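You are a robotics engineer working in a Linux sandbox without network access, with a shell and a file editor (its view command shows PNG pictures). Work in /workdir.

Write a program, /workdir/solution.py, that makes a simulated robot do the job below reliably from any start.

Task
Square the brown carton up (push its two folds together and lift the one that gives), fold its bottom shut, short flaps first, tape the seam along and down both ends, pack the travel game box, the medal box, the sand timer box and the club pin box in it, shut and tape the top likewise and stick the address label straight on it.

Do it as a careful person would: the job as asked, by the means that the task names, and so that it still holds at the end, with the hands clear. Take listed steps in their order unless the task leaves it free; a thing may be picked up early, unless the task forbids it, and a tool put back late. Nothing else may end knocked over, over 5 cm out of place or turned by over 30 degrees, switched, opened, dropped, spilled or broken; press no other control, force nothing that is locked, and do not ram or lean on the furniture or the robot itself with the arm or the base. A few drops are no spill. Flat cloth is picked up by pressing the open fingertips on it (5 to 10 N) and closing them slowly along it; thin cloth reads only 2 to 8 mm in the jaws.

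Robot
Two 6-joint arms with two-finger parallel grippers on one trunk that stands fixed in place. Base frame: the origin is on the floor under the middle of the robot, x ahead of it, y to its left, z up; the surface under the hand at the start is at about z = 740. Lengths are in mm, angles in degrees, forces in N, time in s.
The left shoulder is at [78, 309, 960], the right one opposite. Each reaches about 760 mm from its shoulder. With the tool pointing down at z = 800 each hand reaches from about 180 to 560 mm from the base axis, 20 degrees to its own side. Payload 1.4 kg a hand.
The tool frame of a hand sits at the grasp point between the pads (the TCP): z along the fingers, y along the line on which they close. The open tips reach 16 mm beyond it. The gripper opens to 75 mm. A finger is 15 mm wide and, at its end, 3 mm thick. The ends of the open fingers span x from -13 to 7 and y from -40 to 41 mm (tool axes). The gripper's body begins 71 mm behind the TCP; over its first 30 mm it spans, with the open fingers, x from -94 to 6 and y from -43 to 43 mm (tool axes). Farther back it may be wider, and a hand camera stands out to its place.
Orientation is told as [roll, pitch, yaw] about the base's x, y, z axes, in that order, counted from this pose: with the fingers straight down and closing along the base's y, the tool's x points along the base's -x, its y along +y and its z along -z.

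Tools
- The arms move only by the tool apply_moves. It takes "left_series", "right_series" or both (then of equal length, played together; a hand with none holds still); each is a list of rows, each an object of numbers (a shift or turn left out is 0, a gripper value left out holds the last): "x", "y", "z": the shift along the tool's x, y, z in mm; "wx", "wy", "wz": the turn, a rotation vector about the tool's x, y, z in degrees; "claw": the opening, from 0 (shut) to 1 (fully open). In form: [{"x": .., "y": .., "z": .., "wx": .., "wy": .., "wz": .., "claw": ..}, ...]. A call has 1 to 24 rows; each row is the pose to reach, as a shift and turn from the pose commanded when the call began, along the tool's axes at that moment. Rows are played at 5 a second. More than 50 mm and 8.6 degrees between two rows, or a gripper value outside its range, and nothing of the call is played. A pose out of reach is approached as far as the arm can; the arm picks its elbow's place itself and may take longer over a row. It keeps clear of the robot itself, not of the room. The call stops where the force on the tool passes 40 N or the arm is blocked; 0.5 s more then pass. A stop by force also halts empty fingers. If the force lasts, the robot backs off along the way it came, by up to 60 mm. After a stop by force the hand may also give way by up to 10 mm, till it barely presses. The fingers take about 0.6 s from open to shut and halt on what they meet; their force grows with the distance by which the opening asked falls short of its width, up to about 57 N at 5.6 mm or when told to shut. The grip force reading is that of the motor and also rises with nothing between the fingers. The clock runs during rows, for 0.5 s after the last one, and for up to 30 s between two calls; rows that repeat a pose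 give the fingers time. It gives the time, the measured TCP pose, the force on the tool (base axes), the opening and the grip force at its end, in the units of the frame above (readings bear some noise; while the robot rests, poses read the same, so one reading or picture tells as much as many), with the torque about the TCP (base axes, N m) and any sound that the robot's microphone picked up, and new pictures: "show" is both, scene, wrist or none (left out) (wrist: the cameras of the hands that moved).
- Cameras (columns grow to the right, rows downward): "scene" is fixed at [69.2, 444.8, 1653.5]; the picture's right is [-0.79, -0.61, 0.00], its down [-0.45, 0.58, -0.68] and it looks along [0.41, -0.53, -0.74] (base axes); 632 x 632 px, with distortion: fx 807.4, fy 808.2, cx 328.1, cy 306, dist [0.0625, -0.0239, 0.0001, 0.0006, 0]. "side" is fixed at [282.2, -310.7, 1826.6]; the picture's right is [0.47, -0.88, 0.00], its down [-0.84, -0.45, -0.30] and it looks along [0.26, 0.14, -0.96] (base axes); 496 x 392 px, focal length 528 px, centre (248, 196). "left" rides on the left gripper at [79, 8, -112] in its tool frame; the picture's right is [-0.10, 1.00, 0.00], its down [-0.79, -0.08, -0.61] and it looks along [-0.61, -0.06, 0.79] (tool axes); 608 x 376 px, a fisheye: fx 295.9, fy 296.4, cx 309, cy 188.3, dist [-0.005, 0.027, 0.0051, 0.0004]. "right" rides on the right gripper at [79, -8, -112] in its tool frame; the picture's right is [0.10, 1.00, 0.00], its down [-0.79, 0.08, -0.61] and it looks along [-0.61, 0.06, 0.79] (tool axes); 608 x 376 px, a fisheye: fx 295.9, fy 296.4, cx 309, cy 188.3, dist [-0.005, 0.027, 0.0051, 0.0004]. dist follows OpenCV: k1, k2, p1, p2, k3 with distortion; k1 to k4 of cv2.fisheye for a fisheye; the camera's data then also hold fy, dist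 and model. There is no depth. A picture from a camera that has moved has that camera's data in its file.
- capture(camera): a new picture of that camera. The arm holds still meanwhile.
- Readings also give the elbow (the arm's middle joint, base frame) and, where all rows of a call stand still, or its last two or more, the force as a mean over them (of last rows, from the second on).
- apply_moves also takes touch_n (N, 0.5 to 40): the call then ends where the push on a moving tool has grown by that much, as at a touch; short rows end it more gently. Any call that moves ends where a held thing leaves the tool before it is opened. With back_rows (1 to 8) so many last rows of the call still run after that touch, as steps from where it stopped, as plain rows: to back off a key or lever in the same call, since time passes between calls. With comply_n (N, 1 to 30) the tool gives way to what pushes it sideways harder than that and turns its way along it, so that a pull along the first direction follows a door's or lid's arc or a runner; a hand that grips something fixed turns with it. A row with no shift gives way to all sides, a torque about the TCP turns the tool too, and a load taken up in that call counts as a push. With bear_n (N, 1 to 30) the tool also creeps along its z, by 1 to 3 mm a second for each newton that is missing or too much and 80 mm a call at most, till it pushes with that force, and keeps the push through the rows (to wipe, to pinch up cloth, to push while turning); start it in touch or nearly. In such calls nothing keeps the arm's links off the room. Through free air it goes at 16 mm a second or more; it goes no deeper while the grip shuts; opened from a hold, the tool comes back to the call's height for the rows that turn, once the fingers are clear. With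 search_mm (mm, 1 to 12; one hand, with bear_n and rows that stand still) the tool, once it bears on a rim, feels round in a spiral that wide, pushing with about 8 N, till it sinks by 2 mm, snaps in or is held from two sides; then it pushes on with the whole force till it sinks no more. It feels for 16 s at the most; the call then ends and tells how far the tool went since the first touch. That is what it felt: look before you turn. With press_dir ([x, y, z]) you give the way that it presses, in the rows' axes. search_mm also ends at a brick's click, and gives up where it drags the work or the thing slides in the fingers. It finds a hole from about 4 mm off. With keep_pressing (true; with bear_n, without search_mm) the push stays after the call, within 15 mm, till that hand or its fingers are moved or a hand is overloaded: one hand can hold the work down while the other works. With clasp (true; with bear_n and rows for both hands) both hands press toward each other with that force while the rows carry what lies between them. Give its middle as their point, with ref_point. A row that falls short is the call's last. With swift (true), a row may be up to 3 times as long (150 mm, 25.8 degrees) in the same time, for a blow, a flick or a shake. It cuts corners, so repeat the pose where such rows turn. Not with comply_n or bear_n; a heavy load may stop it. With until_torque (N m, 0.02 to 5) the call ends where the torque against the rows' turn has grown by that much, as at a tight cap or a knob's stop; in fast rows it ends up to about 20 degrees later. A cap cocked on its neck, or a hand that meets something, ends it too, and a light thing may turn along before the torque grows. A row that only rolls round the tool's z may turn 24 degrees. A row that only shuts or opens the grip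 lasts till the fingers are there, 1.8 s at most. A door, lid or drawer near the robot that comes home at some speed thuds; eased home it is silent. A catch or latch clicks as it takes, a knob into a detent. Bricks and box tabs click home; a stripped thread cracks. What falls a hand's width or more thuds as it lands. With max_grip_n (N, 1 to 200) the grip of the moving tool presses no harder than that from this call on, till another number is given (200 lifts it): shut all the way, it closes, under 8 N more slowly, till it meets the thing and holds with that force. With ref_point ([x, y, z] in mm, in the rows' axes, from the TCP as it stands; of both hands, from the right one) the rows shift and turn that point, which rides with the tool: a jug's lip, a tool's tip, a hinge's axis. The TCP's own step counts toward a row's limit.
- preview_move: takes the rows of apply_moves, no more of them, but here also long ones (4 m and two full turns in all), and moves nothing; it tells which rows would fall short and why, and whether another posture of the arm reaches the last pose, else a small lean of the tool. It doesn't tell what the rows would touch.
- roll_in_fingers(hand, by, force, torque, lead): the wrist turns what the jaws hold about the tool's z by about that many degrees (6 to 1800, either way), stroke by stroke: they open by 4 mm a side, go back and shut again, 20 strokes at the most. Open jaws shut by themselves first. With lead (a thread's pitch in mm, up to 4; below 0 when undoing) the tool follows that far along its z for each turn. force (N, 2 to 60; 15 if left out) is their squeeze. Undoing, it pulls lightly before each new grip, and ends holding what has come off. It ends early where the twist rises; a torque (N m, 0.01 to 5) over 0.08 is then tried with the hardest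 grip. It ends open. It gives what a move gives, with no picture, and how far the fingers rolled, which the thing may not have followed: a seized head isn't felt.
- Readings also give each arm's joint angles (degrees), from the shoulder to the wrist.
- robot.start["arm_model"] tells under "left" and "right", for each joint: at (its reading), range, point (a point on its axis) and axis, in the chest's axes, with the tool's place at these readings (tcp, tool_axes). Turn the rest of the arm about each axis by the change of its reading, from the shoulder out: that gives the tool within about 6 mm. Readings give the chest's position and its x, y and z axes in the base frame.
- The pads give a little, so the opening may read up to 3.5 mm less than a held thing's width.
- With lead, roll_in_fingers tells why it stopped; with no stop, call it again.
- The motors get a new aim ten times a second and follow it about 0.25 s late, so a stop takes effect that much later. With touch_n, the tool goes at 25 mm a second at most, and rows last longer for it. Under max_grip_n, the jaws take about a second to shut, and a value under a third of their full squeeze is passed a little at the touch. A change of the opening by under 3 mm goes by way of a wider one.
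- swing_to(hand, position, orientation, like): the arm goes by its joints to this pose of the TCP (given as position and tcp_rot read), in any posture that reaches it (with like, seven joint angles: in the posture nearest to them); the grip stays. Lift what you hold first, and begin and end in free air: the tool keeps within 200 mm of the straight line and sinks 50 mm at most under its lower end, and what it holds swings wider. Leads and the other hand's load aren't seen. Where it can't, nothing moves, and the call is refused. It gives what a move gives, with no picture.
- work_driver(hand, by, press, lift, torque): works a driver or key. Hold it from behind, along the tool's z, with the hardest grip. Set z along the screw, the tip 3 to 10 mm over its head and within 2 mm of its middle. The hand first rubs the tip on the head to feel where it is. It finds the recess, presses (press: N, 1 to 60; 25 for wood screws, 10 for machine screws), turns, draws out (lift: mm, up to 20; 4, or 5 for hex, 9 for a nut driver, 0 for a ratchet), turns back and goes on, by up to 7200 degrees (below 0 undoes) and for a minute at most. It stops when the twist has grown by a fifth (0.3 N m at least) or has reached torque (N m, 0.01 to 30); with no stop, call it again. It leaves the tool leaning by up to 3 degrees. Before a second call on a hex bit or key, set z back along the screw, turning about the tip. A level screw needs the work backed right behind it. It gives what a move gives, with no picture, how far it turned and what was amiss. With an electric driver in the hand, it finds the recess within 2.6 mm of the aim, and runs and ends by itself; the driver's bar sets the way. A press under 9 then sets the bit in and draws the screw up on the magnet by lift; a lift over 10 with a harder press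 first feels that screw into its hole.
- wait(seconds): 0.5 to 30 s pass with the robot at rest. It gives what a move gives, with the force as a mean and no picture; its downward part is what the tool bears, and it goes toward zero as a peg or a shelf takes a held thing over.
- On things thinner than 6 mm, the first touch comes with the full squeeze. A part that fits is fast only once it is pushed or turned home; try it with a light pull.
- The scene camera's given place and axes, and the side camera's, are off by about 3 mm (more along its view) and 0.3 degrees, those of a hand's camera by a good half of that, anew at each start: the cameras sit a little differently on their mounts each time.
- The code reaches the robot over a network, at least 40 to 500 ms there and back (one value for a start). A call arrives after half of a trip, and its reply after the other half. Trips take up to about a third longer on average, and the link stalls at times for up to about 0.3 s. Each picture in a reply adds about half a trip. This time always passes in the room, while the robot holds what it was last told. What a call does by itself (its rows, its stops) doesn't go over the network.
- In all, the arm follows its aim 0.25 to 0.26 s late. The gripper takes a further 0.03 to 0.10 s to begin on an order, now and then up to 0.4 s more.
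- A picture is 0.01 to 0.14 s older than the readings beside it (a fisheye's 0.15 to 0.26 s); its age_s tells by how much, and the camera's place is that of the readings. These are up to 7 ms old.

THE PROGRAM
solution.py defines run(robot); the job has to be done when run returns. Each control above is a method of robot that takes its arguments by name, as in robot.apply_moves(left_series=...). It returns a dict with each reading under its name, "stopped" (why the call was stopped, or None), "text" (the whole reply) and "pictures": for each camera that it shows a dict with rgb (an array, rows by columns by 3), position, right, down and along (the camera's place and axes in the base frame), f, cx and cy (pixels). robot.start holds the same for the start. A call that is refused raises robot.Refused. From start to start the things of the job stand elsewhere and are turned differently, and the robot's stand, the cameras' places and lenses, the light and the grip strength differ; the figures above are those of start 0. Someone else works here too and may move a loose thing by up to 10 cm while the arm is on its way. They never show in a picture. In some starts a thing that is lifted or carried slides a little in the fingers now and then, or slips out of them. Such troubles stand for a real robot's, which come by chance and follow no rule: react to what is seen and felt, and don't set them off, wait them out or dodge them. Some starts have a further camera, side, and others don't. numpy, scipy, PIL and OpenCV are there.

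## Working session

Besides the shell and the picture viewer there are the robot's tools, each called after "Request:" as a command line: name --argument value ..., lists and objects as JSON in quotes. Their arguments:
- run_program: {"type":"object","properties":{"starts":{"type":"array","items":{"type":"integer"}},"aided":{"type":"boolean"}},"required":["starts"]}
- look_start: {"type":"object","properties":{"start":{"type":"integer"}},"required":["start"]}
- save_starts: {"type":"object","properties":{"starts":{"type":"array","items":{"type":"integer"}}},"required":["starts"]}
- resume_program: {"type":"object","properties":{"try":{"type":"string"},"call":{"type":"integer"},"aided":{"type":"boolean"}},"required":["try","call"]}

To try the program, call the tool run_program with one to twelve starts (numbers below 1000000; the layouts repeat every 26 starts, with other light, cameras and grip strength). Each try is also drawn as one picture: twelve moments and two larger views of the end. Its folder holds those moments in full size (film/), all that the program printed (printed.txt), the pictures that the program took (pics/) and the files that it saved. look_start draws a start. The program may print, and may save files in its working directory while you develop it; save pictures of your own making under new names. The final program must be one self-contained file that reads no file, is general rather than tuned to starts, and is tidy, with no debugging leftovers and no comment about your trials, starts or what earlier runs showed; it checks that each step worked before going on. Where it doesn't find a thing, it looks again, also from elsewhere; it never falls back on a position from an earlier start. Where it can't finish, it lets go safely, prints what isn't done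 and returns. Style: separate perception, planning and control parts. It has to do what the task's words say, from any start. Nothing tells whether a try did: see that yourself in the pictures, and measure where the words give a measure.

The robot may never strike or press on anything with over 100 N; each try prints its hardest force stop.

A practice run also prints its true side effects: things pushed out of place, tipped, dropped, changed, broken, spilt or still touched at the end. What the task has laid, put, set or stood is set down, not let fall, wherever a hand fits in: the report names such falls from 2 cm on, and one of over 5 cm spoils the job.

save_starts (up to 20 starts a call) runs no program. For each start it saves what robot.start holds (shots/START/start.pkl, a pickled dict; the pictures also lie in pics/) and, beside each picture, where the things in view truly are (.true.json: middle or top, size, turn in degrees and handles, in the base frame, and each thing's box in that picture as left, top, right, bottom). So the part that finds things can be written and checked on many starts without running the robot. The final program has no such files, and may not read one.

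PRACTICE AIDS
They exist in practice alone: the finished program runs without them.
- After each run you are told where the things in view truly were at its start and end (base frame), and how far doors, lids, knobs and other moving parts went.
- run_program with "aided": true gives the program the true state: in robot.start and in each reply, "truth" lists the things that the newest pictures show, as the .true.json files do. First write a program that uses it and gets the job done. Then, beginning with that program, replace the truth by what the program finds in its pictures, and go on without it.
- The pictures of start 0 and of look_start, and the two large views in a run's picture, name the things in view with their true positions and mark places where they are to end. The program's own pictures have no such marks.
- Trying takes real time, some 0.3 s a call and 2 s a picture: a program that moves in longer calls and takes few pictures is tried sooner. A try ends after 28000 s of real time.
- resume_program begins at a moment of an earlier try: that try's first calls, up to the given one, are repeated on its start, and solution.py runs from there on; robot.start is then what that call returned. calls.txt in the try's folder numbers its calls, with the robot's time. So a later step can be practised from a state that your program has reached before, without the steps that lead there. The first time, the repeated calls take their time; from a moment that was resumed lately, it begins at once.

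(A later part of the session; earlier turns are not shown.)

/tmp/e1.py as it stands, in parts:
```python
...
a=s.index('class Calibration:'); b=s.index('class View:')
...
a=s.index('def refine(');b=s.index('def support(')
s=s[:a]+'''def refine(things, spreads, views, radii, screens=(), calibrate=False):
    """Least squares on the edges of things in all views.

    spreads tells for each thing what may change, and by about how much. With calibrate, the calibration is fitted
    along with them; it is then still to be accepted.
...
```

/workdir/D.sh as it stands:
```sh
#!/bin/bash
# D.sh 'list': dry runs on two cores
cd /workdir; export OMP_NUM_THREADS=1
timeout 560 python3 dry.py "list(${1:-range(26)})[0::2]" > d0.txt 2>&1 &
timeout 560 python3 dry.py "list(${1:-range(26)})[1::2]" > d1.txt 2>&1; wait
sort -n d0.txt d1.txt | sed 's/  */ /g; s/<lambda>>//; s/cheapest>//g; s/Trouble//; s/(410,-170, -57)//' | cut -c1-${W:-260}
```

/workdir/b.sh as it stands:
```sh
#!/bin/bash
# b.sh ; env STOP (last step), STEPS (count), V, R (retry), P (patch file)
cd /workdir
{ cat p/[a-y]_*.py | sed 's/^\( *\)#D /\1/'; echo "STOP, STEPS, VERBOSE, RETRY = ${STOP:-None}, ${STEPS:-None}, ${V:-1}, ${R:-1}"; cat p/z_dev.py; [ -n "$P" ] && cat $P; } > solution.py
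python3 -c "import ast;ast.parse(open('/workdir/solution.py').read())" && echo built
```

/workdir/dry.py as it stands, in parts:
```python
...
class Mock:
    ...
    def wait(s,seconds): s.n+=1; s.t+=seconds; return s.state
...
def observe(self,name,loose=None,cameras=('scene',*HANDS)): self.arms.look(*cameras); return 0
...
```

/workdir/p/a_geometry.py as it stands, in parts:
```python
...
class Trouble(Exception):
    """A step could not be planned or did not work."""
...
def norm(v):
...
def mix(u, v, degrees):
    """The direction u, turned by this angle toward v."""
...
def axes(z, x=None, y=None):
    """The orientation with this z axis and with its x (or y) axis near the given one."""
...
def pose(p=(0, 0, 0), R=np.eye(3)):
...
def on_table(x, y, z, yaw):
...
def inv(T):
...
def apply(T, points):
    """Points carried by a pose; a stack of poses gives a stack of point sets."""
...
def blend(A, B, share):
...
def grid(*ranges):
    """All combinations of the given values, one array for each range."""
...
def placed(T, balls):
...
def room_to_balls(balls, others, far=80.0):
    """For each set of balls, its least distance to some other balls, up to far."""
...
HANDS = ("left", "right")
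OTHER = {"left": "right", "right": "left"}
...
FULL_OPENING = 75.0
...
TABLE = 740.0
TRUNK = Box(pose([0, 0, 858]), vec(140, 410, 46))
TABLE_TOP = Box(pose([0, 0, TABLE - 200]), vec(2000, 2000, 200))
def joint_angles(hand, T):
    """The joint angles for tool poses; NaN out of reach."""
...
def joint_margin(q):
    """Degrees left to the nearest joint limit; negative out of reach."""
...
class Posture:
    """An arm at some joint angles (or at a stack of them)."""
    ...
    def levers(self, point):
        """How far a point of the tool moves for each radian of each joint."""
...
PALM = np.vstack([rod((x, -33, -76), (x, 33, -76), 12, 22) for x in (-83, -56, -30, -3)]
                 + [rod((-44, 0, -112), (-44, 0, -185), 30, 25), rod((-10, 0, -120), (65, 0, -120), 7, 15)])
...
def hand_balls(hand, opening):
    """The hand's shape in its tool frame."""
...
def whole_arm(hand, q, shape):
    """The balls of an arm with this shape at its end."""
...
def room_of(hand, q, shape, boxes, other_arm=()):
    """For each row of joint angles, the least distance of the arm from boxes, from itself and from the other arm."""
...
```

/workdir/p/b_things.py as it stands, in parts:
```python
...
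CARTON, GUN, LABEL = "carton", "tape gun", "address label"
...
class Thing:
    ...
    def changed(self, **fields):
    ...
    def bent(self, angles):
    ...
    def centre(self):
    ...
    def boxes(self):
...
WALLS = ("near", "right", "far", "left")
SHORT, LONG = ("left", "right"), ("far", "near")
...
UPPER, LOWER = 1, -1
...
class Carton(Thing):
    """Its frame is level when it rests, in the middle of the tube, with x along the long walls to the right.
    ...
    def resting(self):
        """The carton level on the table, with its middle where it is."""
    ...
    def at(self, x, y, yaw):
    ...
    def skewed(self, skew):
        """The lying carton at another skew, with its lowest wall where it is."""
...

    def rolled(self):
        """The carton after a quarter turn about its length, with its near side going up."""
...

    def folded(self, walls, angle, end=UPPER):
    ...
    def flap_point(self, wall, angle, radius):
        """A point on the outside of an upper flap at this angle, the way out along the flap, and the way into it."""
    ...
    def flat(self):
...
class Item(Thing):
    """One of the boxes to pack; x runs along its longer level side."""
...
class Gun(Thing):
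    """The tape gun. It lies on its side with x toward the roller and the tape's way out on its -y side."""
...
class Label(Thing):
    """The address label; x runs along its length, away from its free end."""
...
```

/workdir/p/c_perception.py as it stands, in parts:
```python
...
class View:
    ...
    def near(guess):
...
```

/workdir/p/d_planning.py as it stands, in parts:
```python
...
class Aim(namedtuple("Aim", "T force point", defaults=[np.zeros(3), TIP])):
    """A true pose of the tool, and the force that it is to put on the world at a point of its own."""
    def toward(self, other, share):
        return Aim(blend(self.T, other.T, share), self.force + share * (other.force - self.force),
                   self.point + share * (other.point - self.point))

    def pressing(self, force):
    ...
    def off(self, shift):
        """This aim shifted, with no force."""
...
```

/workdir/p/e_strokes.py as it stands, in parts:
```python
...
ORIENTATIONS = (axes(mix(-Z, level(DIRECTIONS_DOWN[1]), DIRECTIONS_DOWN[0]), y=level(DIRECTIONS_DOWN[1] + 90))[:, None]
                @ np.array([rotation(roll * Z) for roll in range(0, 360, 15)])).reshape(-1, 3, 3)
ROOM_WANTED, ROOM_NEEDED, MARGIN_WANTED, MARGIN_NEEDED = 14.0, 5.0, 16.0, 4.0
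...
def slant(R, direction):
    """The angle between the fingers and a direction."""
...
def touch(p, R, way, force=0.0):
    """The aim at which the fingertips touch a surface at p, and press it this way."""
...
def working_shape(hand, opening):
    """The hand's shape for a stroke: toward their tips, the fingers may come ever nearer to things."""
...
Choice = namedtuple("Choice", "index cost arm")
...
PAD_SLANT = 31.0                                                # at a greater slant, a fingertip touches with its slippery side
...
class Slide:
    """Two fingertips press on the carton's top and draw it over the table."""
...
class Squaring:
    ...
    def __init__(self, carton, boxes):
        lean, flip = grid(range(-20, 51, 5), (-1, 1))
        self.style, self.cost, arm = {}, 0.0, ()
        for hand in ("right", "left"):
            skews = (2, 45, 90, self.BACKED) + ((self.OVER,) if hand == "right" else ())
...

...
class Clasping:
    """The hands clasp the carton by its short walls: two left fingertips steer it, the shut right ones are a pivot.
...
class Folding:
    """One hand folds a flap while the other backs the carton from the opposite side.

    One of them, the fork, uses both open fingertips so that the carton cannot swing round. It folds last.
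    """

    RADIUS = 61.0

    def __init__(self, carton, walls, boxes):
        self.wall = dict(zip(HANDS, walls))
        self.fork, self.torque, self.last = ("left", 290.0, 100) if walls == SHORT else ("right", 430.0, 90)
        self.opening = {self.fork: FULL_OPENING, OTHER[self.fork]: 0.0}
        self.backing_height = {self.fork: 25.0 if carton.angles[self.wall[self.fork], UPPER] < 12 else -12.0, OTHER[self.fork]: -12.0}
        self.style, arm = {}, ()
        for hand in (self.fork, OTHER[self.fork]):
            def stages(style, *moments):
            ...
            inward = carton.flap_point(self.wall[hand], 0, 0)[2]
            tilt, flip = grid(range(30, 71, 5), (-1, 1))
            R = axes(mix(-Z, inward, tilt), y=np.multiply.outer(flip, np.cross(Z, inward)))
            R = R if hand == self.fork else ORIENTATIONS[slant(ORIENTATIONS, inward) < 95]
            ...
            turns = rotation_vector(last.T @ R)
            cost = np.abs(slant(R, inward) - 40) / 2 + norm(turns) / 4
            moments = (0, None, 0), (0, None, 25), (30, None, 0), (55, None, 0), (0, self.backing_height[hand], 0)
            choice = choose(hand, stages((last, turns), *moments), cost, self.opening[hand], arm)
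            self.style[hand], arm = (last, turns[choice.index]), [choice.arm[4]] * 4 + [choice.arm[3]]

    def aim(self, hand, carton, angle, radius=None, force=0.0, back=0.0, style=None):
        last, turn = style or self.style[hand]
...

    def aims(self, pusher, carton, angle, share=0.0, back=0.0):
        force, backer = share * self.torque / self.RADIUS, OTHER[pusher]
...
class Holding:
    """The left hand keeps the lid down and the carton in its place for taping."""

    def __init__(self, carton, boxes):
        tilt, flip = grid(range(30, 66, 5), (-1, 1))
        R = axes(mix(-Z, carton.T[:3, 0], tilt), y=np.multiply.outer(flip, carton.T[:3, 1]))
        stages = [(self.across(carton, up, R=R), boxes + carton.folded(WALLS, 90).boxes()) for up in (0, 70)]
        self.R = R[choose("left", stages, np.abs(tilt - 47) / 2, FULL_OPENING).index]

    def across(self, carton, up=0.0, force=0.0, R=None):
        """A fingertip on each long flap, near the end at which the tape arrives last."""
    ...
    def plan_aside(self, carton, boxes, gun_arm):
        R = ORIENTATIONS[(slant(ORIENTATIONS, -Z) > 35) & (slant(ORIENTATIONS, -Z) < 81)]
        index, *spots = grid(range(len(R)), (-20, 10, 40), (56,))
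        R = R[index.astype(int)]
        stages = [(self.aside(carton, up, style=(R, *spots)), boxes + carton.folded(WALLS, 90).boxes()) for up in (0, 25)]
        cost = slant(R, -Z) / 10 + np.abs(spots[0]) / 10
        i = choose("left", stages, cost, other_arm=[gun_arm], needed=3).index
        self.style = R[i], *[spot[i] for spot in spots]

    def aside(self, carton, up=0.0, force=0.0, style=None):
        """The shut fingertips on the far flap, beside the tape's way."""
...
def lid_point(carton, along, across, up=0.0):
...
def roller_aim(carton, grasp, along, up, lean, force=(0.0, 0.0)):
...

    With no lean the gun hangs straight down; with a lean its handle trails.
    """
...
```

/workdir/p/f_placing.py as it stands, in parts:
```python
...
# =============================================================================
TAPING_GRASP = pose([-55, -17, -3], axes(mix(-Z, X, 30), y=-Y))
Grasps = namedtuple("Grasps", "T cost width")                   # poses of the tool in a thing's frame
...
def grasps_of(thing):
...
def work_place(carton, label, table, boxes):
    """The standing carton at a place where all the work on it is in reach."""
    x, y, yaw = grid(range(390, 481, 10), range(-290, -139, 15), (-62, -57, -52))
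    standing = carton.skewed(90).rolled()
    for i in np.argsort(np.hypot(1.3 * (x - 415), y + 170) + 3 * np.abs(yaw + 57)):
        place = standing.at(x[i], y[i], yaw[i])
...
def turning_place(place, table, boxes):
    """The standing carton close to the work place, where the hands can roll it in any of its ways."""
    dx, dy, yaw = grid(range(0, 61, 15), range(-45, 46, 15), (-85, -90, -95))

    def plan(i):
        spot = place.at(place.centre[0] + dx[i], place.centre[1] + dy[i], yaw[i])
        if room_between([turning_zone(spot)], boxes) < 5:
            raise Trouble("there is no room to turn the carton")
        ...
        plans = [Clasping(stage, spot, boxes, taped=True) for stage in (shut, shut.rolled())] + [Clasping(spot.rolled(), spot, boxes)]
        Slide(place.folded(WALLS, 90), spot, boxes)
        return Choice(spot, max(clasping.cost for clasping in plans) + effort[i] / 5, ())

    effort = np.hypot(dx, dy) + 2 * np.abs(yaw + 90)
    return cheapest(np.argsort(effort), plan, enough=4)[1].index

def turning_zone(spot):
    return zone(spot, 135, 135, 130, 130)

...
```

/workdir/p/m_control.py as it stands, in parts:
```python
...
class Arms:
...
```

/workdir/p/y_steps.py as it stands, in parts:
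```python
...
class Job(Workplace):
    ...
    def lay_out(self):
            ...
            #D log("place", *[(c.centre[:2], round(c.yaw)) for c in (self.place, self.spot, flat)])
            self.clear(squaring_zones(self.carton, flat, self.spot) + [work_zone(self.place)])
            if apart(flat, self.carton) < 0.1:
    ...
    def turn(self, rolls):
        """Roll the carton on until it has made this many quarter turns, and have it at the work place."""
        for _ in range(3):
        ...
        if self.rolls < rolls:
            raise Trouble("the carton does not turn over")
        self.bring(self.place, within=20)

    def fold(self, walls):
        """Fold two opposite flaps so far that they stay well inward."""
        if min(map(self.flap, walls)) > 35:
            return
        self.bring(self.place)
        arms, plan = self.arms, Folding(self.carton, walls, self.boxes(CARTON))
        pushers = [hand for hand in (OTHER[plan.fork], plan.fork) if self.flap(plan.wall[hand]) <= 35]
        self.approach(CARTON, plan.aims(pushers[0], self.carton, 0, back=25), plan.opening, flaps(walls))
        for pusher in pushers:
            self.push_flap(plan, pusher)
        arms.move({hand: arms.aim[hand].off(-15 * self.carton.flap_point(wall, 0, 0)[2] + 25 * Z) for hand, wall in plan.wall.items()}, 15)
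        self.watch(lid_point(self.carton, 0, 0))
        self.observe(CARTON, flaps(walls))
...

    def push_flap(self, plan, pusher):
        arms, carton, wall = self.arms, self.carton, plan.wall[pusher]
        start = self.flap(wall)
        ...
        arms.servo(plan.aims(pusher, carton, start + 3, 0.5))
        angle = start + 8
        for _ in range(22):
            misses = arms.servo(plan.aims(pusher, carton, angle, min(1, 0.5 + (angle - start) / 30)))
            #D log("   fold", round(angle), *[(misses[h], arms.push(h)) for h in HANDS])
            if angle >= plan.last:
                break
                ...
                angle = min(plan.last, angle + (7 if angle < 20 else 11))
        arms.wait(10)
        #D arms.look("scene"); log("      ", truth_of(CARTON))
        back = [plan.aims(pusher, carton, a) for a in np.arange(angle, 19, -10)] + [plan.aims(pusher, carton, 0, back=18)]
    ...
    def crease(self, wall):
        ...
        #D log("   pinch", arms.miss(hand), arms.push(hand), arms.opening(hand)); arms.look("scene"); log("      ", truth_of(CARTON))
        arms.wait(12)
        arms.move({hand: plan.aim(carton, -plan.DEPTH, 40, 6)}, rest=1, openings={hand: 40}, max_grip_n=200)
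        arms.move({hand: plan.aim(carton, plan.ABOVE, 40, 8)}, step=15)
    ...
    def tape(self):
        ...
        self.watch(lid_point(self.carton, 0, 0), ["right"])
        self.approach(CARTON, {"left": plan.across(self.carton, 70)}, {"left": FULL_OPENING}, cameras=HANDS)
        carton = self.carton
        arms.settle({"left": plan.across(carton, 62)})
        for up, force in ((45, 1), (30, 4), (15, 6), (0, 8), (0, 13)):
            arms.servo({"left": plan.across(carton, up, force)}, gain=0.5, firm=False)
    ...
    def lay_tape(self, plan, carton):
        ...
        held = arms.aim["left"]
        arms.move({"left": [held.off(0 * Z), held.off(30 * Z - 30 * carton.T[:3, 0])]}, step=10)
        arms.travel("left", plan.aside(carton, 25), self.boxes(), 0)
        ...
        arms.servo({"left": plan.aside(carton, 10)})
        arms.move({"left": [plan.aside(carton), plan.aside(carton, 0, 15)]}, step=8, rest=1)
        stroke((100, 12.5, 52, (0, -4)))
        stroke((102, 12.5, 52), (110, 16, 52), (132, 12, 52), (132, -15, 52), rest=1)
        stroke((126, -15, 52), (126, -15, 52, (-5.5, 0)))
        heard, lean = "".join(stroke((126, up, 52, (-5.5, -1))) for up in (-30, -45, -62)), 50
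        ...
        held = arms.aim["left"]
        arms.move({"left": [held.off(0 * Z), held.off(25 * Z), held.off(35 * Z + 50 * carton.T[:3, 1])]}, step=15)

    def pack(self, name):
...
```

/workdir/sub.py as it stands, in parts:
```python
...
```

```bash
cd /workdir; cat > t_cl.py <<'E'
from pu import *
import itertools
B=[TRUNK,TABLE_TOP]
_choose=choose
def choose(hand,*a,**k):
    c=_choose(hand,*a,**k); ARM[hand]=c.arm; return c
import pu; pu.choose=choose; ARM={}
for x,y,yaw in ((410,-170,-90),(410,-200,-85),(440,-170,-95)):
    spot=Carton(0,0,0).skewed(90).rolled().at(x,y,yaw); shut=spot.folded(WALLS,90)
    for st in (shut.rolled(),):
        p=Clasping(st,spot,B,True)
        for h in HANDS:
            b=np.vstack(ARM[h]); b=b[b[:,2]-np.abs(b[:,3])<TABLE+34+6]; l=apply(inv(spot.T),b[:,:3]); r=np.abs(b[:,3:])
            print((x,y,yaw),h,round(p.cost),len(b),len(b) and ((l-r).min(0)[:2],(l+r).max(0)[:2]))
# pad contact for the short flaps
for x,y,yaw in ((410,-170,-90),(410,-200,-85),(440,-170,-95),(410,-170,-75),(410,-170,-57)):
  for up in (0,1):
    c=Carton(0,0,0).skewed(90).rolled().at(x,y,yaw)
    if up: c=c.folded(WALLS,90,LOWER).resting()
    out=[]
    for h,wall in zip(HANDS,SHORT):
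        for ang in (0,30,60,100):
            p,_,way=c.flap_point(wall,ang,61); R=ORIENTATIONS
            if h=='left':
                inward=c.flap_point(wall,0,0)[2]; tilt,flip=grid(range(0,91,5),(-1,1)); R=axes(mix(-Z,inward,tilt),y=np.multiply.outer(flip,np.cross(Z,inward)))
            try: i=_choose(h,[(touch(p,R,way),B+c.folded([wall],ang).boxes())],slant(R,way)*3,75 if h=='left' else 0).index; out.append(f"{h[0]}{ang}:{slant(R[i],way):.0f}")
            except Trouble: out.append('-')
    print((x,y,yaw),up,*out)
E
OMP_NUM_THREADS=1 timeout 200 python3 t_cl.py | cut -c1-330
```

```text
(410, -170, -90) left 18 46 (array([-322.5,  -20.3]), array([-113.5,   67. ]))
(410, -170, -90) right 18 20 (array([199.7, -27.9]), array([282.7,  51.6]))
(410, -200, -85) left 23 46 (array([-322.5,  -20.3]), array([-113.5,   67. ]))
(410, -200, -85) right 23 2 (array([ 218. , -120.2]), array([282. , -86.2]))
(440, -170, -95) left 16 22 (array([-322.5,  -16.4]), array([-113.5,   44.7]))
(440, -170, -95) right 16 2 (array([ 218. , -120.2]), array([282. , -86.2]))
(410, -170, -90) 0 l0:0 l30:0 l60:0 l100:40 r0:25 r30:8 r60:5 r100:5
(410, -170, -90) 1 l0:0 l30:0 l60:0 l100:30 r0:21 r30:3 r60:5 r100:5
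(410, -200, -85) 0 l0:0 l30:0 l60:5 l100:40 r0:37 r30:12 r60:2 r100:4
(410, -200, -85) 1 l0:0 l30:0 l60:0 l100:35 r0:29 r30:2 r60:2 r100:4
(440, -170, -95) 0 l0:0 l30:0 l60:10 l100:50 r0:23 r30:3 r60:2 r100:6
(440, -170, -95) 1 l0:0 l30:0 l60:0 l100:40 r0:16 r30:3 r60:2 r100:4
(410, -170, -75) 0 l0:0 l30:0 l60:0 l100:35 r0:36 r30:16 r60:2 r100:3
(410, -170, -75) 1 l0:5 l30:0 l60:0 l100:30 r0:28 r30:10 r60:2 r100:3
(410, -170, -57) 0 l0:0 l30:0 l60:0 l100:35 r0:52 r30:29 r60:11 r100:1
(410, -170, -57) 1 l0:5 l30:0 l60:0 l100:30 r0:42 r30:29 r60:1 r100:1
```

```bash
cd /workdir; cat > t_blk.py <<'E'
from pu import *
def cq(hand,aim,w=0,cen=0*X):
    q=joint_angles(hand,aim.T); P=Posture(hand,q); return q+(P.levers(aim.point)@aim.force+P.levers(cen)[:,2]*w)/STIFFNESS
B=[TRUNK,TABLE_TOP]
cen=apply(inv(TAPING_GRASP),Gun.MASS_CENTRE)
bare=hand_balls('right',22); shape=np.vstack([bare,placed(inv(TAPING_GRASP),Gun.BALLS)])
beside = [(20, 12, 0), (100, 12, 0), (100, 12, 30), (100, 12, 52), (132, 12, 52), (126, -60, 52), (130, -60, 35)]
c=Carton(0,0,0).skewed(90).rolled().at(394,-152,-56).folded(WALLS,90)
h=Holding(c,B)
gun_arm = whole_arm("right", joint_angles("right", np.array([roller_aim(c,TAPING_GRASP,*place).T for place in beside])), shape)
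h.plan_aside(c,B,np.vstack(gun_arm))
for F in (0,15):
  L=whole_arm('left',cq('left',h.aside(c,0,F)),hand_balls('left',0))
  print(F,[int(room_to_balls(whole_arm('right',cq('right',roller_aim(c,TAPING_GRASP,100,12,l,(0,-4)),4.2,cen),bare),L)) for l in (30,40,44,48,52)])
# best room by place
R=ORIENTATIONS[(slant(ORIENTATIONS, -Z) > 25) & (slant(ORIENTATIONS, -Z) < 86)]
for up in (0,1):
 for x,y,yaw in ((410,-170,-57),(410,-200,-57),(390,-200,-57),(410,-230,-57),(410,-170,-50),(410,-170,-62),(440,-170,-57),(440,-210,-57)):
  c=Carton(0,0,0).skewed(90).rolled().at(x,y,yaw).folded(WALLS,90)
  if up: c=c.folded(WALLS,90,LOWER).resting()
  places=[(20,12,0,(1,-6)),(100,12,0,(1,-6)),(103,17,26),(110,17,50),(132,12,50),(126,-15,50,(-5,0)),(126,-60,50,(-5,0)),(126,-60,35,(-5,0)),(170,-55,35),(170,50,35)]
  A=[roller_aim(c,TAPING_GRASP,*p) for p in places]
  mr=joint_margin(joint_angles('right',np.array([a.T for a in A]))).round()
  Gc=np.vstack([whole_arm('right',cq('right',a,4.2,cen),bare) for a in A[2:]]); Ga=np.vstack([whole_arm('right',joint_angles('right',a.T),shape) for a in A])
  out=[]
  for along in (-60,-20,20,60):
    aim=touch(lid_point(c,along,56),R,-Z,12.); q=joint_angles('left',aim.T); ok=joint_margin(q)>6
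    q=q[ok]; P=Posture('left',q); pts=aim.point[ok]
    lev=np.array([Posture('left',qq).levers(p) for qq,p in zip(q,pts)]); qc=q+lev@(-12*Z)/STIFFNESS
    if not len(q): out.append('-'); continue
    ra=room_of('left',q,working_shape('left',0),B+c.boxes(),Ga); k=ra>3
    if not k.any(): out.append('x'); continue
    rc=room_to_balls(whole_arm('left',qc[k],hand_balls('left',0)),Gc); i=np.argmax(np.minimum(rc,ra[k]*3))
    out.append(f"{along}: cmd{rc[i]:.0f} act{ra[k][i]:.0f} sl{slant(R[ok][k][i],-Z):.0f}")
  print(up,(x,y,yaw),'mr',mr.min(),*out)
E
OMP_NUM_THREADS=1 timeout 400 python3 t_blk.py
```

```text
bash: 10603 Killed                     OMP_NUM_THREADS=1 timeout 400 python3 t_blk.py
```

```bash
cd /workdir; free -g | head -2; grep -n "^def room_to_balls" -A14 p/a_geometry.py; python3 - <<'E'
s=open('/workdir/t_blk.py').read()
s=s.replace("ra=room_of('left',q,working_shape('left',0),B+c.boxes(),Ga)","ra=np.concatenate([room_of('left',q[i:i+20],working_shape('left',0),B+c.boxes(),Ga) for i in range(0,len(q),20)])")
s=s.replace("rc=room_to_balls(whole_arm('left',qc[k],hand_balls('left',0)),Gc)","rc=np.array([room_to_balls(whole_arm('left',qq,hand_balls('left',0)),Gc) for qq in qc[k]])")
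s=s.replace("Gc=np.vstack","keep=lambda b:b[b[:,3]>0]; Gc=np.vstack").replace("  out=[]\n","  out=[]; Gc=keep(Gc); Ga=keep(Ga)\n")
open('/workdir/t_blk.py','w').write(s)
E
OMP_NUM_THREADS=1 timeout 400 python3 -u t_blk.py
```

```text
               total        used        free      shared  buff/cache   available
Mem:               3           0           3           0           0           3
160:def room_to_balls(balls, others, far=80.0):
161-    """For each set of balls, its least distance to some other balls, up to far."""
162-    flat = balls.reshape(-1, 4)
163-    reach = far + flat[:, 3].max() + others[:, 3:]
164-    near = others[np.all((others[:, :3] > flat[:, :3].min(0) - reach) & (others[:, :3] < flat[:, :3].max(0) + reach), 1)]
165-    if not len(near):
166-        return np.full(balls.shape[:-2], far)
167-    gaps = (cdist(flat[:, :3], near[:, :3]) - near[:, 3]).min(1) - flat[:, 3]
168-    return np.minimum(far, gaps.reshape(balls.shape[:-1]).min(-1))
169-
170-
171-# =============================================================================
172-# MODELS: the robot
173-# =============================================================================
174-HANDS = ("left", "right")
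0 [53, 36, 36, 35, 34]
15 [58, 34, 34, 32, 30]
0 (410, -170, -57) mr 24.0 -60: cmd45 act14 sl60 -20: cmd43 act13 sl60 20: cmd44 act11 sl80 60: cmd43 act9 sl70
0 (410, -200, -57) mr 24.0 -60: cmd53 act14 sl50 -20: cmd48 act14 sl60 20: cmd45 act14 sl70 60: cmd50 act11 sl80
0 (390, -200, -57) mr 22.0 -60: cmd53 act14 sl50 -20: cmd62 act14 sl60 20: cmd51 act14 sl60 60: cmd46 act12 sl70
0 (410, -230, -57) mr 25.0 -60: cmd65 act14 sl50 -20: cmd58 act14 sl60 20: cmd51 act14 sl70 60: cmd48 act11 sl80
0 (410, -170, -50) mr 26.0 -60: cmd52 act14 sl40 -20: cmd72 act14 sl50 20: cmd62 act14 sl50 60: cmd44 act14 sl60
0 (410, -170, -62) mr 22.0 -60: cmd46 act11 sl70 -20: cmd40 act9 sl80 x x
0 (440, -170, -57) mr 27.0 -60: cmd40 act14 sl60 -20: cmd36 act11 sl60 20: cmd43 act9 sl80 x
0 (440, -210, -57) mr 28.0 -60: cmd45 act14 sl60 -20: cmd45 act14 sl60 20: cmd45 act11 sl80 60: cmd34 act7 sl80
1 (410, -170, -57) mr 24.0 -60: cmd43 act14 sl50 -20: cmd40 act12 sl70 20: cmd39 act11 sl70 60: cmd43 act8 sl80
1 (410, -200, -57) mr 24.0 -60: cmd48 act14 sl60 -20: cmd55 act14 sl60 20: cmd43 act13 sl60 60: cmd43 act11 sl80
1 (390, -200, -57) mr 22.0 -60: cmd61 act14 sl40 -20: cmd48 act14 sl50 20: cmd42 act14 sl60 60: cmd44 act14 sl70
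1 (410, -230, -57) mr 25.0 -60: cmd54 act14 sl50 -20: cmd52 act14 sl60 20: cmd43 act14 sl60 60: cmd48 act11 sl80
1 (410, -170, -50) mr 26.0 -60: cmd73 act14 sl40 -20: cmd46 act14 sl40 20: cmd57 act14 sl50 60: cmd66 act14 sl60
1 (410, -170, -62) mr 22.0 -60: cmd37 act10 sl70 x x x
1 (440, -170, -57) mr 27.0 -60: cmd39 act12 sl70 -20: cmd41 act11 sl70 20: cmd40 act8 sl80 x
1 (440, -210, -57) mr 28.0 -60: cmd56 act14 sl60 -20: cmd45 act13 sl70 20: cmd38 act12 sl70 60: cmd29 act3 sl80
```

```bash
cd /workdir; cat > t_w.py <<'E'
from pu import *
exec(open('t_blk.py').read().split("# best room")[0].split("\n",1)[1].replace("print(","(lambda *a:0)("))
Rr=whole_arm('right',cq('right',roller_aim(c,TAPING_GRASP,100,12,48,(0,-4)),4.2,cen),bare)
G=cdist(Rr[:,:3],L[:,:3])-Rr[:,3:]-L[:,3]; n=len(bare)
for k in np.argsort(G.ravel())[:60:12]: i,j=np.unravel_index(k,G.shape); print(round(G[i,j]),'R',i-n,Rr[i],'L',j-n,L[j])
print(n,len(PALM))
def cost(f):
    T=[]
    import pu
    ch=pu.choose
    def spy(*a,**k): r=ch(*a,**k); T.append(r.cost); return r
    pu.choose=spy
    try: r=f(); return int(r if isinstance(r,float) else max(T))
    except Trouble: return '--'
    finally: pu.choose=ch
for x,y,yaw in [(x,y,yaw) for yaw in (-57,-50,-45) for x,y in ((390,-170),(410,-170),(390,-200),(410,-200),(410,-230),(440,-200),(440,-230))]:
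    c=Carton(0,0,0).skewed(90).rolled().at(x,y,yaw); u=c.folded(WALLS,90,LOWER).resting()
    o=[cost(lambda:Folding(u,SHORT,B)),*[cost(lambda:Folding(s.folded(SHORT,95),LONG,B)) for s in (c,u)],cost(lambda:Holding(c,B))]
    o+=['lab']+[cost(lambda:Labelling(Label(on_table(a,b,815,w)),u.folded(WALLS,90),B)) for a,b,w in ((611,100,2),(557,58,23))]
    o+=['pack']; packed={}
    for nm,sz in Item.SIZES.items():
        it=Item(nm,None); g=grasps_of(it); g=Grasps(*(f[g.width==sz[1]] for f in g))
        try: t=transfer(it,into_carton(it,u,packed),B+u.boxes(),grasps=g,needed=0); o.append(t.hand[0]+str(int(t.cost))); packed[nm]=it.changed(T=t.path[-1])
        except Trouble: o.append('--')
    o+=['tape',joint_margin(joint_angles('right',np.array([roller_aim(s,TAPING_GRASP,*p).T for s in (c,u) for p in [(-170,-55,0),(-126,24,0),(103,17,0),(132,12,50),(126,-62,50),(126,-62,25),(170,50,35)]]))).min().round()]
    print((x,y,yaw),*o,flush=True)
E
OMP_NUM_THREADS=1 timeout 500 python3 -u t_w.py
```

```text
33 R -101 [ 213.4  123.1 1139.     0. ] L 4 [ 214.9  193.8 1163.8   42. ]
44 R -59 [ 237.7   79.  1154.4    0. ] L 7 [ 290.8  141.7 1158.6   38. ]
46 R -43 [ 239.9   82.3 1189.3    0. ] L 7 [ 290.8  141.7 1158.6   38. ]
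48 R -93 [ 292.5   39.2 1097.5    0. ] L 10 [ 353.2   98.9 1085.9   38. ]
50 R -84 [ 279.5   43.4 1114.7    0. ] L 9 [ 332.4  113.2 1110.1   38. ]
153 26
(390, -170, -57) 12 12 12 1 lab 6 35 pack r23 r26 r37 r16 tape 22.0
(410, -170, -57) 12 14 12 1 lab 6 31 pack r23 r26 r37 r16 tape 24.0
(390, -200, -57) 15 13 12 1 lab 6 23 pack r23 r26 r37 r16 tape 22.0
(410, -200, -57) 15 16 16 1 lab 6 28 pack r23 r26 r37 r16 tape 24.0
(410, -230, -57) 21 19 20 1 lab 6 18 pack r23 r27 r32 r19 tape 25.0
(440, -200, -57) 18 14 23 1 lab 6 29 pack r23 r27 r36 r19 tape 28.0
(440, -230, -57) 21 17 25 1 lab 6 12 pack r23 r27 r32 r19 tape 29.0
(390, -170, -50) 15 10 10 1 lab 6 36 pack r23 r26 r35 r19 tape 24.0
(410, -170, -50) 15 9 10 1 lab 6 35 pack r23 r27 r34 r19 tape 26.0
(390, -200, -50) 19 11 10 1 lab 6 17 pack r23 r27 r32 r19 tape 24.0
(410, -200, -50) 19 11 9 1 lab 6 25 pack r23 r27 r32 r19 tape 27.0
(410, -230, -50) 22 11 11 1 lab 6 7 pack r23 r27 r29 r19 tape 27.0
(440, -200, -50) 24 9 11 1 lab 6 25 pack r25 r27 r32 r19 tape 31.0
(440, -230, -50) 33 9 11 1 lab 6 12 pack r25 r27 r29 r19 tape 26.0
(390, -170, -45) 22 10 10 1 lab 6 36 pack r23 r27 r32 r19 tape 25.0
(410, -170, -45) 30 8 10 1 lab 6 35 pack r23 r27 r32 r19 tape 28.0
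(390, -200, -45) 38 11 10 1 lab 6 14 pack r23 r27 r29 r19 tape 25.0
(410, -200, -45) 41 9 11 1 lab 6 23 pack r23 r27 r29 r19 tape 27.0
(410, -230, -45) 49 12 11 1 lab 6 7 pack r23 r27 r29 r18 tape 21.0
(440, -200, -45) 48 8 11 1 lab 6 25 pack r25 r28 r29 r19 tape 24.0
(440, -230, -45) 49 10 12 1 lab 6 12 pack r25 r28 r29 r18 tape 15.0
```

```bash
cd /workdir; python3 - <<'E'
from sub import sub
sub('d','''        return Aim(blend(self.T, other.T, share), self.force + share * (other.force - self.force),
                   self.point + share * (other.point - self.point))
''','''        """Part of the way to another aim, with the point on a straight line."""
        force, point = (a + share * (b - a) for a, b in zip(self[1:], other[1:]))
        at_point = pose(point)
        return Aim(blend(self.T @ at_point, other.T @ at_point, share) @ inv(at_point), force, point)
''')
# folding with the pads
sub('e','''    One of them, the fork, uses both open fingertips so that the carton cannot swing round. It folds last.
    """
''','''    One of them, the fork, uses both open fingertips so that the carton cannot swing round. It folds last.
    While nothing else keeps the carton square, only the grip of the pads does.
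    """
''')
sub('e','''    def __init__(self, carton, walls, boxes):
        self.wall = dict(zip(HANDS, walls))
''','''    def __init__(self, carton, walls, boxes, floppy=False):
        self.wall = dict(zip(HANDS, walls))
''')
sub('e','''            tilt, flip = grid(range(30, 71, 5), (-1, 1))
            R = axes(mix(-Z, inward, tilt)''','''            tilt, flip = grid(range(30, 76, 5), (-1, 1))
            R = axes(mix(-Z, inward, tilt)''')
sub('e','''            cost = np.abs(slant(R, inward) - 40) / 2 + norm(turns) / 4
''','''            cost = np.abs(slant(R, inward) - (22 if floppy else 40)) / 2 + norm(turns) / 4
            cost += 60 * (floppy & (slant(R, inward) > PAD_SLANT - 3))
''')
sub('e','''    def aims(self, pusher, carton, angle, share=0.0, back=0.0):''','''    def clasp(self, carton, force=0.0, back=0.0):
        return {hand: self.aim(hand, carton, 0, self.backing_height[hand], force, back) for hand in HANDS}

    def aims(self, pusher, carton, angle, share=0.0, back=0.0):''')
sub('b','''    def rolled(self):''','''    def sheared(self, skew):
        """The standing carton at another skew, with its short walls facing as before."""
        return self.at(*self.centre[:2], self.yaw + self.angles["skew"] - skew).bent({"skew": skew})

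    def rolled(self):''')
# holding
sub('e','''    """The left hand keeps the lid down and the carton in its place for taping."""

    def __init__''','''    """The left hand keeps the lid down and the carton in its place for taping."""

    OPENING, FORCE = 60.0, 11.5

    def __init__''')
sub('e','np.abs(tilt - 47) / 2, FULL_OPENING).index]','np.abs(tilt - 47) / 2, self.OPENING).index]')
sub('e','''        R = ORIENTATIONS[(slant(ORIENTATIONS, -Z) > 35) & (slant(ORIENTATIONS, -Z) < 81)]
        index, *spots = grid(range(len(R)), (-20, 10, 40), (56,))
        R = R[index.astype(int)]
        stages = [(self.aside(carton, up, style=(R, *spots)), boxes + carton.folded(WALLS, 90).boxes()) for up in (0, 25)]
        cost = slant(R, -Z) / 10 + np.abs(spots[0]) / 10
        i = choose("left", stages, cost, other_arm=[gun_arm], needed=3).index
''','''        R = ORIENTATIONS[(slant(ORIENTATIONS, -Z) > 25) & (slant(ORIENTATIONS, -Z) < 81)]
        index, *spots = grid(range(len(R)), (-50, -20, 10), (56,))
        R = R[index.astype(int)]
        stages = [(self.aside(carton, up, style=(R, *spots)), boxes + carton.folded(WALLS, 90).boxes()) for up in (0, 25)]
        posture = Posture("left", np.nan_to_num(joint_angles("left", stages[0][0].T)))
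        crowding = np.maximum(0, 70 - room_to_balls(posture.balls(), gun_arm))     # the robot keeps its arms well apart
        cost = slant(R, -Z) / 10 + np.abs(spots[0] + 20) / 10 + crowding
        i = choose("left", stages, cost, other_arm=[gun_arm], needed=3).index
        #D log("   aside", R[i][:, 2], spots[0][i], round(crowding[i]), LAST[-1])
''')
sub('e','''    With no lean the gun hangs straight down; with a lean its handle trails.''','''    With no lean the gun hangs straight down; with a lean its handle is ahead of the roller.''')
sub('f','TAPING_GRASP = pose([-55, -17, -3]','TAPING_GRASP = pose([-57, -17, -1]')
sub('f','''    x, y, yaw = grid(range(390, 481, 10), range(-290, -139, 15), (-62, -57, -52))
    standing = carton.skewed(90).rolled()
    for i in np.argsort(np.hypot(1.3 * (x - 415), y + 170) + 3 * np.abs(yaw + 57)):''','''    x, y, yaw = grid(range(385, 481, 10), range(-280, -159, 15), (-57, -52, -48))
    standing = carton.skewed(90).rolled()
    for i in np.argsort(np.hypot(1.3 * (x - 405), y + 205) + 3 * np.abs(yaw + 52)):''')
sub('f','''    dx, dy, yaw = grid(range(0, 61, 15), range(-45, 46, 15), (-85, -90, -95))
''','''    dx, dy, yaw = grid(range(-15, 61, 15), range(-45, 61, 15), (-85, -90, -95))
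''')
sub('f','''        if room_between([turning_zone(spot)], boxes) < 5:''','''        if room_between(turning_zones(spot)[:1], boxes) < 5:''')
sub('f','''        Slide(place.folded(WALLS, 90), spot, boxes)
        return Choice(spot, max(clasping.cost for clasping in plans) + effort[i] / 5, ())

    effort = np.hypot(dx, dy) + 2 * np.abs(yaw + 90)''','''        plans.append(Folding(spot, SHORT, boxes, floppy=True))
        Slide(place.folded(WALLS, 90), spot, boxes)
        return Choice(spot, max(plan.cost for plan in plans) + effort[i] / 5, ())

    effort = np.hypot(dx, dy - 30) + 2 * np.abs(yaw + 90)''')
sub('e','''        self.style, arm = {}, ()
        for hand in (self.fork, OTHER[self.fork]):''','''        self.style, self.cost, arm = {}, 0.0, ()
        for hand in (self.fork, OTHER[self.fork]):''')
sub('e','''[choice.arm[4]] * 4 + [choice.arm[3]]
''','''[choice.arm[4]] * 4 + [choice.arm[3]]
            self.cost += choice.cost / 2
''')
sub('f','''def turning_zone(spot):
    return zone(spot, 135, 135, 130, 130)''','''def turning_zones(spot):
    """What the carton and the low left hand pass over."""
    return [zone(spot, 135, 135, 130, 130), zone(spot, 330, 0, 35, 75)]''')
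sub('y','''squaring_zones(self.carton, flat, self.spot) + [work_zone(self.place)])''','''squaring_zones(self.carton, flat, self.spot) + turning_zones(self.spot) + [work_zone(self.place)])''')
sub('y','''        except Trouble:
            self.bring(self.spot, within=25)
            plan = planned()''','''        except Trouble:
            self.clear(turning_zones(self.spot) + [work_zone(self.place)])
            self.bring(self.spot, within=25)
            plan = planned()''')
sub('y','''        """Roll the carton on until it has made this many quarter turns, and have it at the work place."""''','''        """Roll the carton on until it has made this many quarter turns."""''')
sub('y','''            raise Trouble("the carton does not turn over")
        self.bring(self.place, within=20)
''','''            raise Trouble("the carton does not turn over")

    def true_up(self):
        """Clasp the standing carton and shear it past square, so that it springs back square."""
        arms, plan = self.arms, Folding(self.carton, SHORT, self.boxes(CARTON), floppy=True)
        self.approach(CARTON, plan.clasp(self.carton, back=25), plan.opening, {"skew": ANY_SKEW})
        carton, skew = self.carton, self.carton.angles["skew"]
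        over = 90 + 0.8 * (90 - skew - np.clip(90 - skew, -5, 5))
        arms.settle(plan.clasp(carton, back=8), within=2.5)
        for angle, force in ((skew, 0), (skew, 2), ((skew + over) / 2, 2.5), (over, 2.5), (over, 2.5), (90, 2), (90, 0)):
            arms.servo(plan.clasp(carton.sheared(angle), force), firm=False)
        self.things[CARTON], self.doubts[CARTON] = carton.sheared(90), [carton]
        arms.move(plan.clasp(self.carton, back=25), step=12)
        self.observe(CARTON, {"skew": ANY_SKEW})
''')
sub('y','''        self.bring(self.place)
        arms, plan = self.arms, Folding(self.carton, walls, self.boxes(CARTON))
''','''        floppy = walls == SHORT and not self.seams
        self.bring(self.spot if floppy else self.place, 40 if floppy else 25)
        for _ in range(3):
            if floppy and abs(self.carton.angles["skew"] - 90) > 5.5:
                self.true_up()
        arms, plan = self.arms, Folding(self.carton, walls, self.boxes(CARTON), floppy)
''')
sub('y','''            self.push_flap(plan, pusher)
''','''            self.push_flap(plan, pusher, floppy)
''')
sub('y','''    def push_flap(self, plan, pusher):
''','''    def push_flap(self, plan, pusher, floppy):
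''')
sub('y','''        angle = start + 8
        for _ in range(22):
''','''        angle = start + 8
        for _ in range(18):
            if floppy:
                carton = carton.sheared((carton.angles["skew"] + 90) / 2)
''')
sub('y','''        arms.wait(10)
''','''        arms.wait(5)
''')
sub('y','''        arms.wait(12)
''','''        arms.wait(3)
''')
# tape
sub('y','''{"left": plan.across(self.carton, 70)}, {"left": FULL_OPENING}''','''{"left": plan.across(self.carton, 70)}, {"left": plan.OPENING}''')
sub('y','''((45, 1), (30, 4), (15, 6), (0, 8), (0, 13))''','''((45, 1), (30, 4), (15, 6), (4, 8), (0, plan.FORCE))''')
sub('y','''        beside = [(20, 12, 0), (100, 12, 0), (100, 12, 30), (100, 12, 52), (132, 12, 52), (126, -60, 52), (130, -60, 35)]
''','''        beside = [(20, 12, 0), (100, 12, 0), (103, 17, 30), (110, 17, 52), (132, 12, 52), (126, -60, 52), (130, -60, 35)]
''')
sub('y','''[held.off(0 * Z), held.off(30 * Z - 30 * carton.T[:3, 0])]}, step=10)''','''[held.off(0 * Z), held.off(14 * Z)]}, step=10)''')
sub('y','''plan.aside(carton, 0, 15)]}, step=8, rest=1)
        stroke((100, 12.5, 52, (0, -4)))
        stroke((102, 12.5, 52), (110, 16, 52), (132, 12, 52), (132, -15, 52), rest=1)
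''','''plan.aside(carton, 0, plan.FORCE)]}, step=8, rest=1)
        stroke((100, 12.5, 0), (101, 18, 0))
        stroke((104, 18, 52))
        stroke((112, 17, 52), (132, 12, 52), (132, -15, 52), rest=1)
''')
sub('y','''        arms.move({"left": [held.off(0 * Z), held.off(25 * Z), held.off(35 * Z + 50 * carton.T[:3, 1])]}, step=15)
''','''        arms.move({"left": [held.off(0 * Z), held.off(20 * Z)]}, step=12)
        self.withdraw("left")
''')
E
sed -i 's/(410,-170, -57)/(405,-205, -52)/' D.sh; ./D.sh
```

```text
./D.sh: line 5: 10661 Killed                     timeout 560 python3 dry.py "list(${1:-range(26)})[1::2]" > d1.txt 2>&1
./D.sh: line 5: 10660 Killed                     timeout 560 python3 dry.py "list(${1:-range(26)})[0::2]" > d0.txt 2>&1
```

```bash
cd /workdir; python3 - <<'E'
from sub import sub
sub('a','''    gaps = (cdist(flat[:, :3], near[:, :3]) - near[:, 3]).min(1) - flat[:, 3]
''','''    gaps = np.concatenate([(cdist(part[:, :3], near[:, :3]) - near[:, 3]).min(1) - part[:, 3]
                           for part in np.array_split(flat, len(flat) // 2000 + 1)])
''')
sub('e','''        posture = Posture("left", np.nan_to_num(joint_angles("left", stages[0][0].T)))
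        crowding = np.maximum(0, 70 - room_to_balls(posture.balls(), gun_arm))     # the robot keeps its arms well apart
''','''        q = joint_angles("left", stages[0][0].T)
        crowding, usable = np.zeros(len(q)), joint_margin(q) > MARGIN_NEEDED          # the robot keeps its arms well apart
        crowding[usable] = np.maximum(0, 70 - room_to_balls(Posture("left", q[usable]).balls(), gun_arm[::3]))
''')
E
./D.sh
```

```text
 0 (435,-205, -52)(435,-175, -95) saL clL S(533,-298, -92)(513,-278, -88) D taR taR S(435,-205, -52)(435,-175, -95) D trL trR FAIL [pack the medal box] ('the right hand has no reach') pack>packing>transfer>plan:49 | 297 calls 114 pics 612s cpu 10
 1 (405,-175, -95) trL D taR taR S(405,-205, -52)(405,-175, -95) D trL trR meL meR saL saR clR taR taR | 537 calls 183 pics 1100s cpu 16
 2 (405,-175, -95) trL meL D taR taR S(405,-205, -52)(405,-175, -95) D trL trR meL meR saL saR clL clR taR taR | 559 calls 191 pics 1126s cpu 18
 3 (405,-175, -95) trL meL clL S(454,-189, -91)(394,-229, -91) D taR taR S(405,-205, -52)(405,-175, -95) D trL trR meL meR saL saR clL clR taR taR | 584 calls 201 pics 1186s cpu 18
 4 (405,-175, -95) trL meL saL clL S(495,-218, -9)(395,-258, -82) D taR taR S(405,-205, -52)(405,-175, -95) D trL trR meL meR saR clL clR taR taR | 584 calls 201 pics 1176s cpu 17
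 5 (405,-175, -95) trL FAIL [square the carton up] ('the right hand has no reach') square>lay_out>clear>parking>transfer>plan:49 | 13 calls 4 pics 21s cpu 2
 6 (405,-175, -95) trL meL D taR taR S(405,-205, -52)(405,-175, -95) D trL trR meL meR saL saR clL clR taR taR | 560 calls 191 pics 1133s cpu 17
 7 (405,-175, -95) trL FAIL [square the carton up] ('the right hand has no reach') square>lay_out>clear>parking>transfer>plan:49 | 13 calls 4 pics 21s cpu 2
 8 (405,-175, -95) FAIL [square the carton up] ('the right hand has no reach') square>lay_out>clear>parking>transfer>plan:49 | 2 calls 0 pics 4s cpu 2
 9 (445,-205, -52)(445,-175, -95) trR meL saL FAIL [square the carton up] ('the right hand has no reach') square>lay_out>clear>parking>transfer>plan:49 | 36 calls 12 pics 63s cpu 2
10 (405,-175, -95) trL clR S(491,-333, -74)(451,-313, -88) D FAIL [tape the bottom] ('the right hand has no reach') tape>ready_gun>turning_gun>transfer>plan:49 | 177 calls 60 pics 375s cpu 6
11 (405,-175, -95) trL S(485,-210, -90)(465,-190, -88) D taR taR S(405,-205, -52)(405,-175, -95) D trL trR meR meR saL saR clL clR taR taR | 556 calls 193 pics 1134s cpu 15
12 (405,-175, -95) trL saL clL S(440,-278, -75)(440,-258, -82) D taR S(405,-205, -52)(405,-175, -95) D trL trR meL meR saR clL clR taR | 543 calls 189 pics 1116s cpu 15
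13 (405,-175, -95) trL meL saL clL D taR S(405,-205, -52)(405,-175, -95) D trL trR meL meR saR clL clR taR | 552 calls 187 pics 1137s cpu 15
14 (405,-175, -95) meL saL clL S(435,-210, -90)(415,-190, -88) D taR taR S(405,-205, -52)(405,-175, -95) D trL trR meL meR saL saR clL clR taR taR | 584 calls 201 pics 1175s cpu 16
15 (405,-175, -95) trL saL D taR taR S(405,-205, -52)(405,-175, -95) D trR FAIL [pack the medal box] ('the right hand has no room or no reach') pack>packing>transfer>plan>choose:65 | 283 calls 104 pics 592s cpu 7
16 (405,-175, -95) trL saL D taR taR S(405,-205, -52)(405,-175, -95) D trL trR meL meR saL saR clR taR taR | 550 calls 187 pics 1125s cpu 14
17 (405,-175, -95) trL meL saL clL S(496,-333, -77)(476,-293, -88) D taR S(405,-205, -52)(405,-175, -95) D trL trR meR saL saR clL clR taR | 556 calls 193 pics 1135s cpu 16
18 (405,-175, -85) trL meR saL clL S(531,-318, -73)(431,-278, -82) FAIL [square the carton up] ('the left hand has no room or no reach') square>lay_out>slide>slide>__init__>choose:65 | 48 calls 16 pics 84s cpu 4
19 (390,-175, -85) trL clL S(385,-260, -90)(365,-240, -88) D taR taR S(405,-205, -52)(390,-175, -85) D trL trR FAIL [pack the medal box] ('the right hand has no reach') pack>packing>transfer>plan:49 | 302 calls 114 pics 648s cpu 10
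20 (405,-175, -95) trL meL clR D taR taR S(405,-205, -52)(405,-175, -95) D trL trR meL meR saL saR clR taR taR | 557 calls 191 pics 1121s cpu 14
21 (390,-175, -85) FAIL [square the carton up] ('there is no room to square the carton') square>lay_out>squaring_place:259 | 2 calls 0 pics 4s cpu 3
22 (405,-175, -95) trL clL S(421,-269, -49)(401,-249, -82) D taR taR S(405,-205, -52)(405,-175, -95) D trL trR meR saL saR clL clR taR taR | 556 calls 193 pics 1124s cpu 15
23 (405,-175, -95) FAIL [square the carton up] ('there is no room to square the carton') square>lay_out>squaring_place:259 | 2 calls 0 pics 4s cpu 3
24 (405,-175, -95) FAIL [square the carton up] ('the right hand has no reach') square>lay_out>clear>parking>transfer>plan:49 | 2 calls 0 pics 4s cpu 2
25 (405,-175, -95) trL saL S(515,-229, -70)(435,-149, -82) D taR taR S(405,-205, -52)(405,-175, -95) D trL trR meL meR saL saR clL clR taR taR | 570 calls 197 pics 1156s cpu 16
```

```bash
cd /workdir; R=3 ./b.sh
```

```text
built
```

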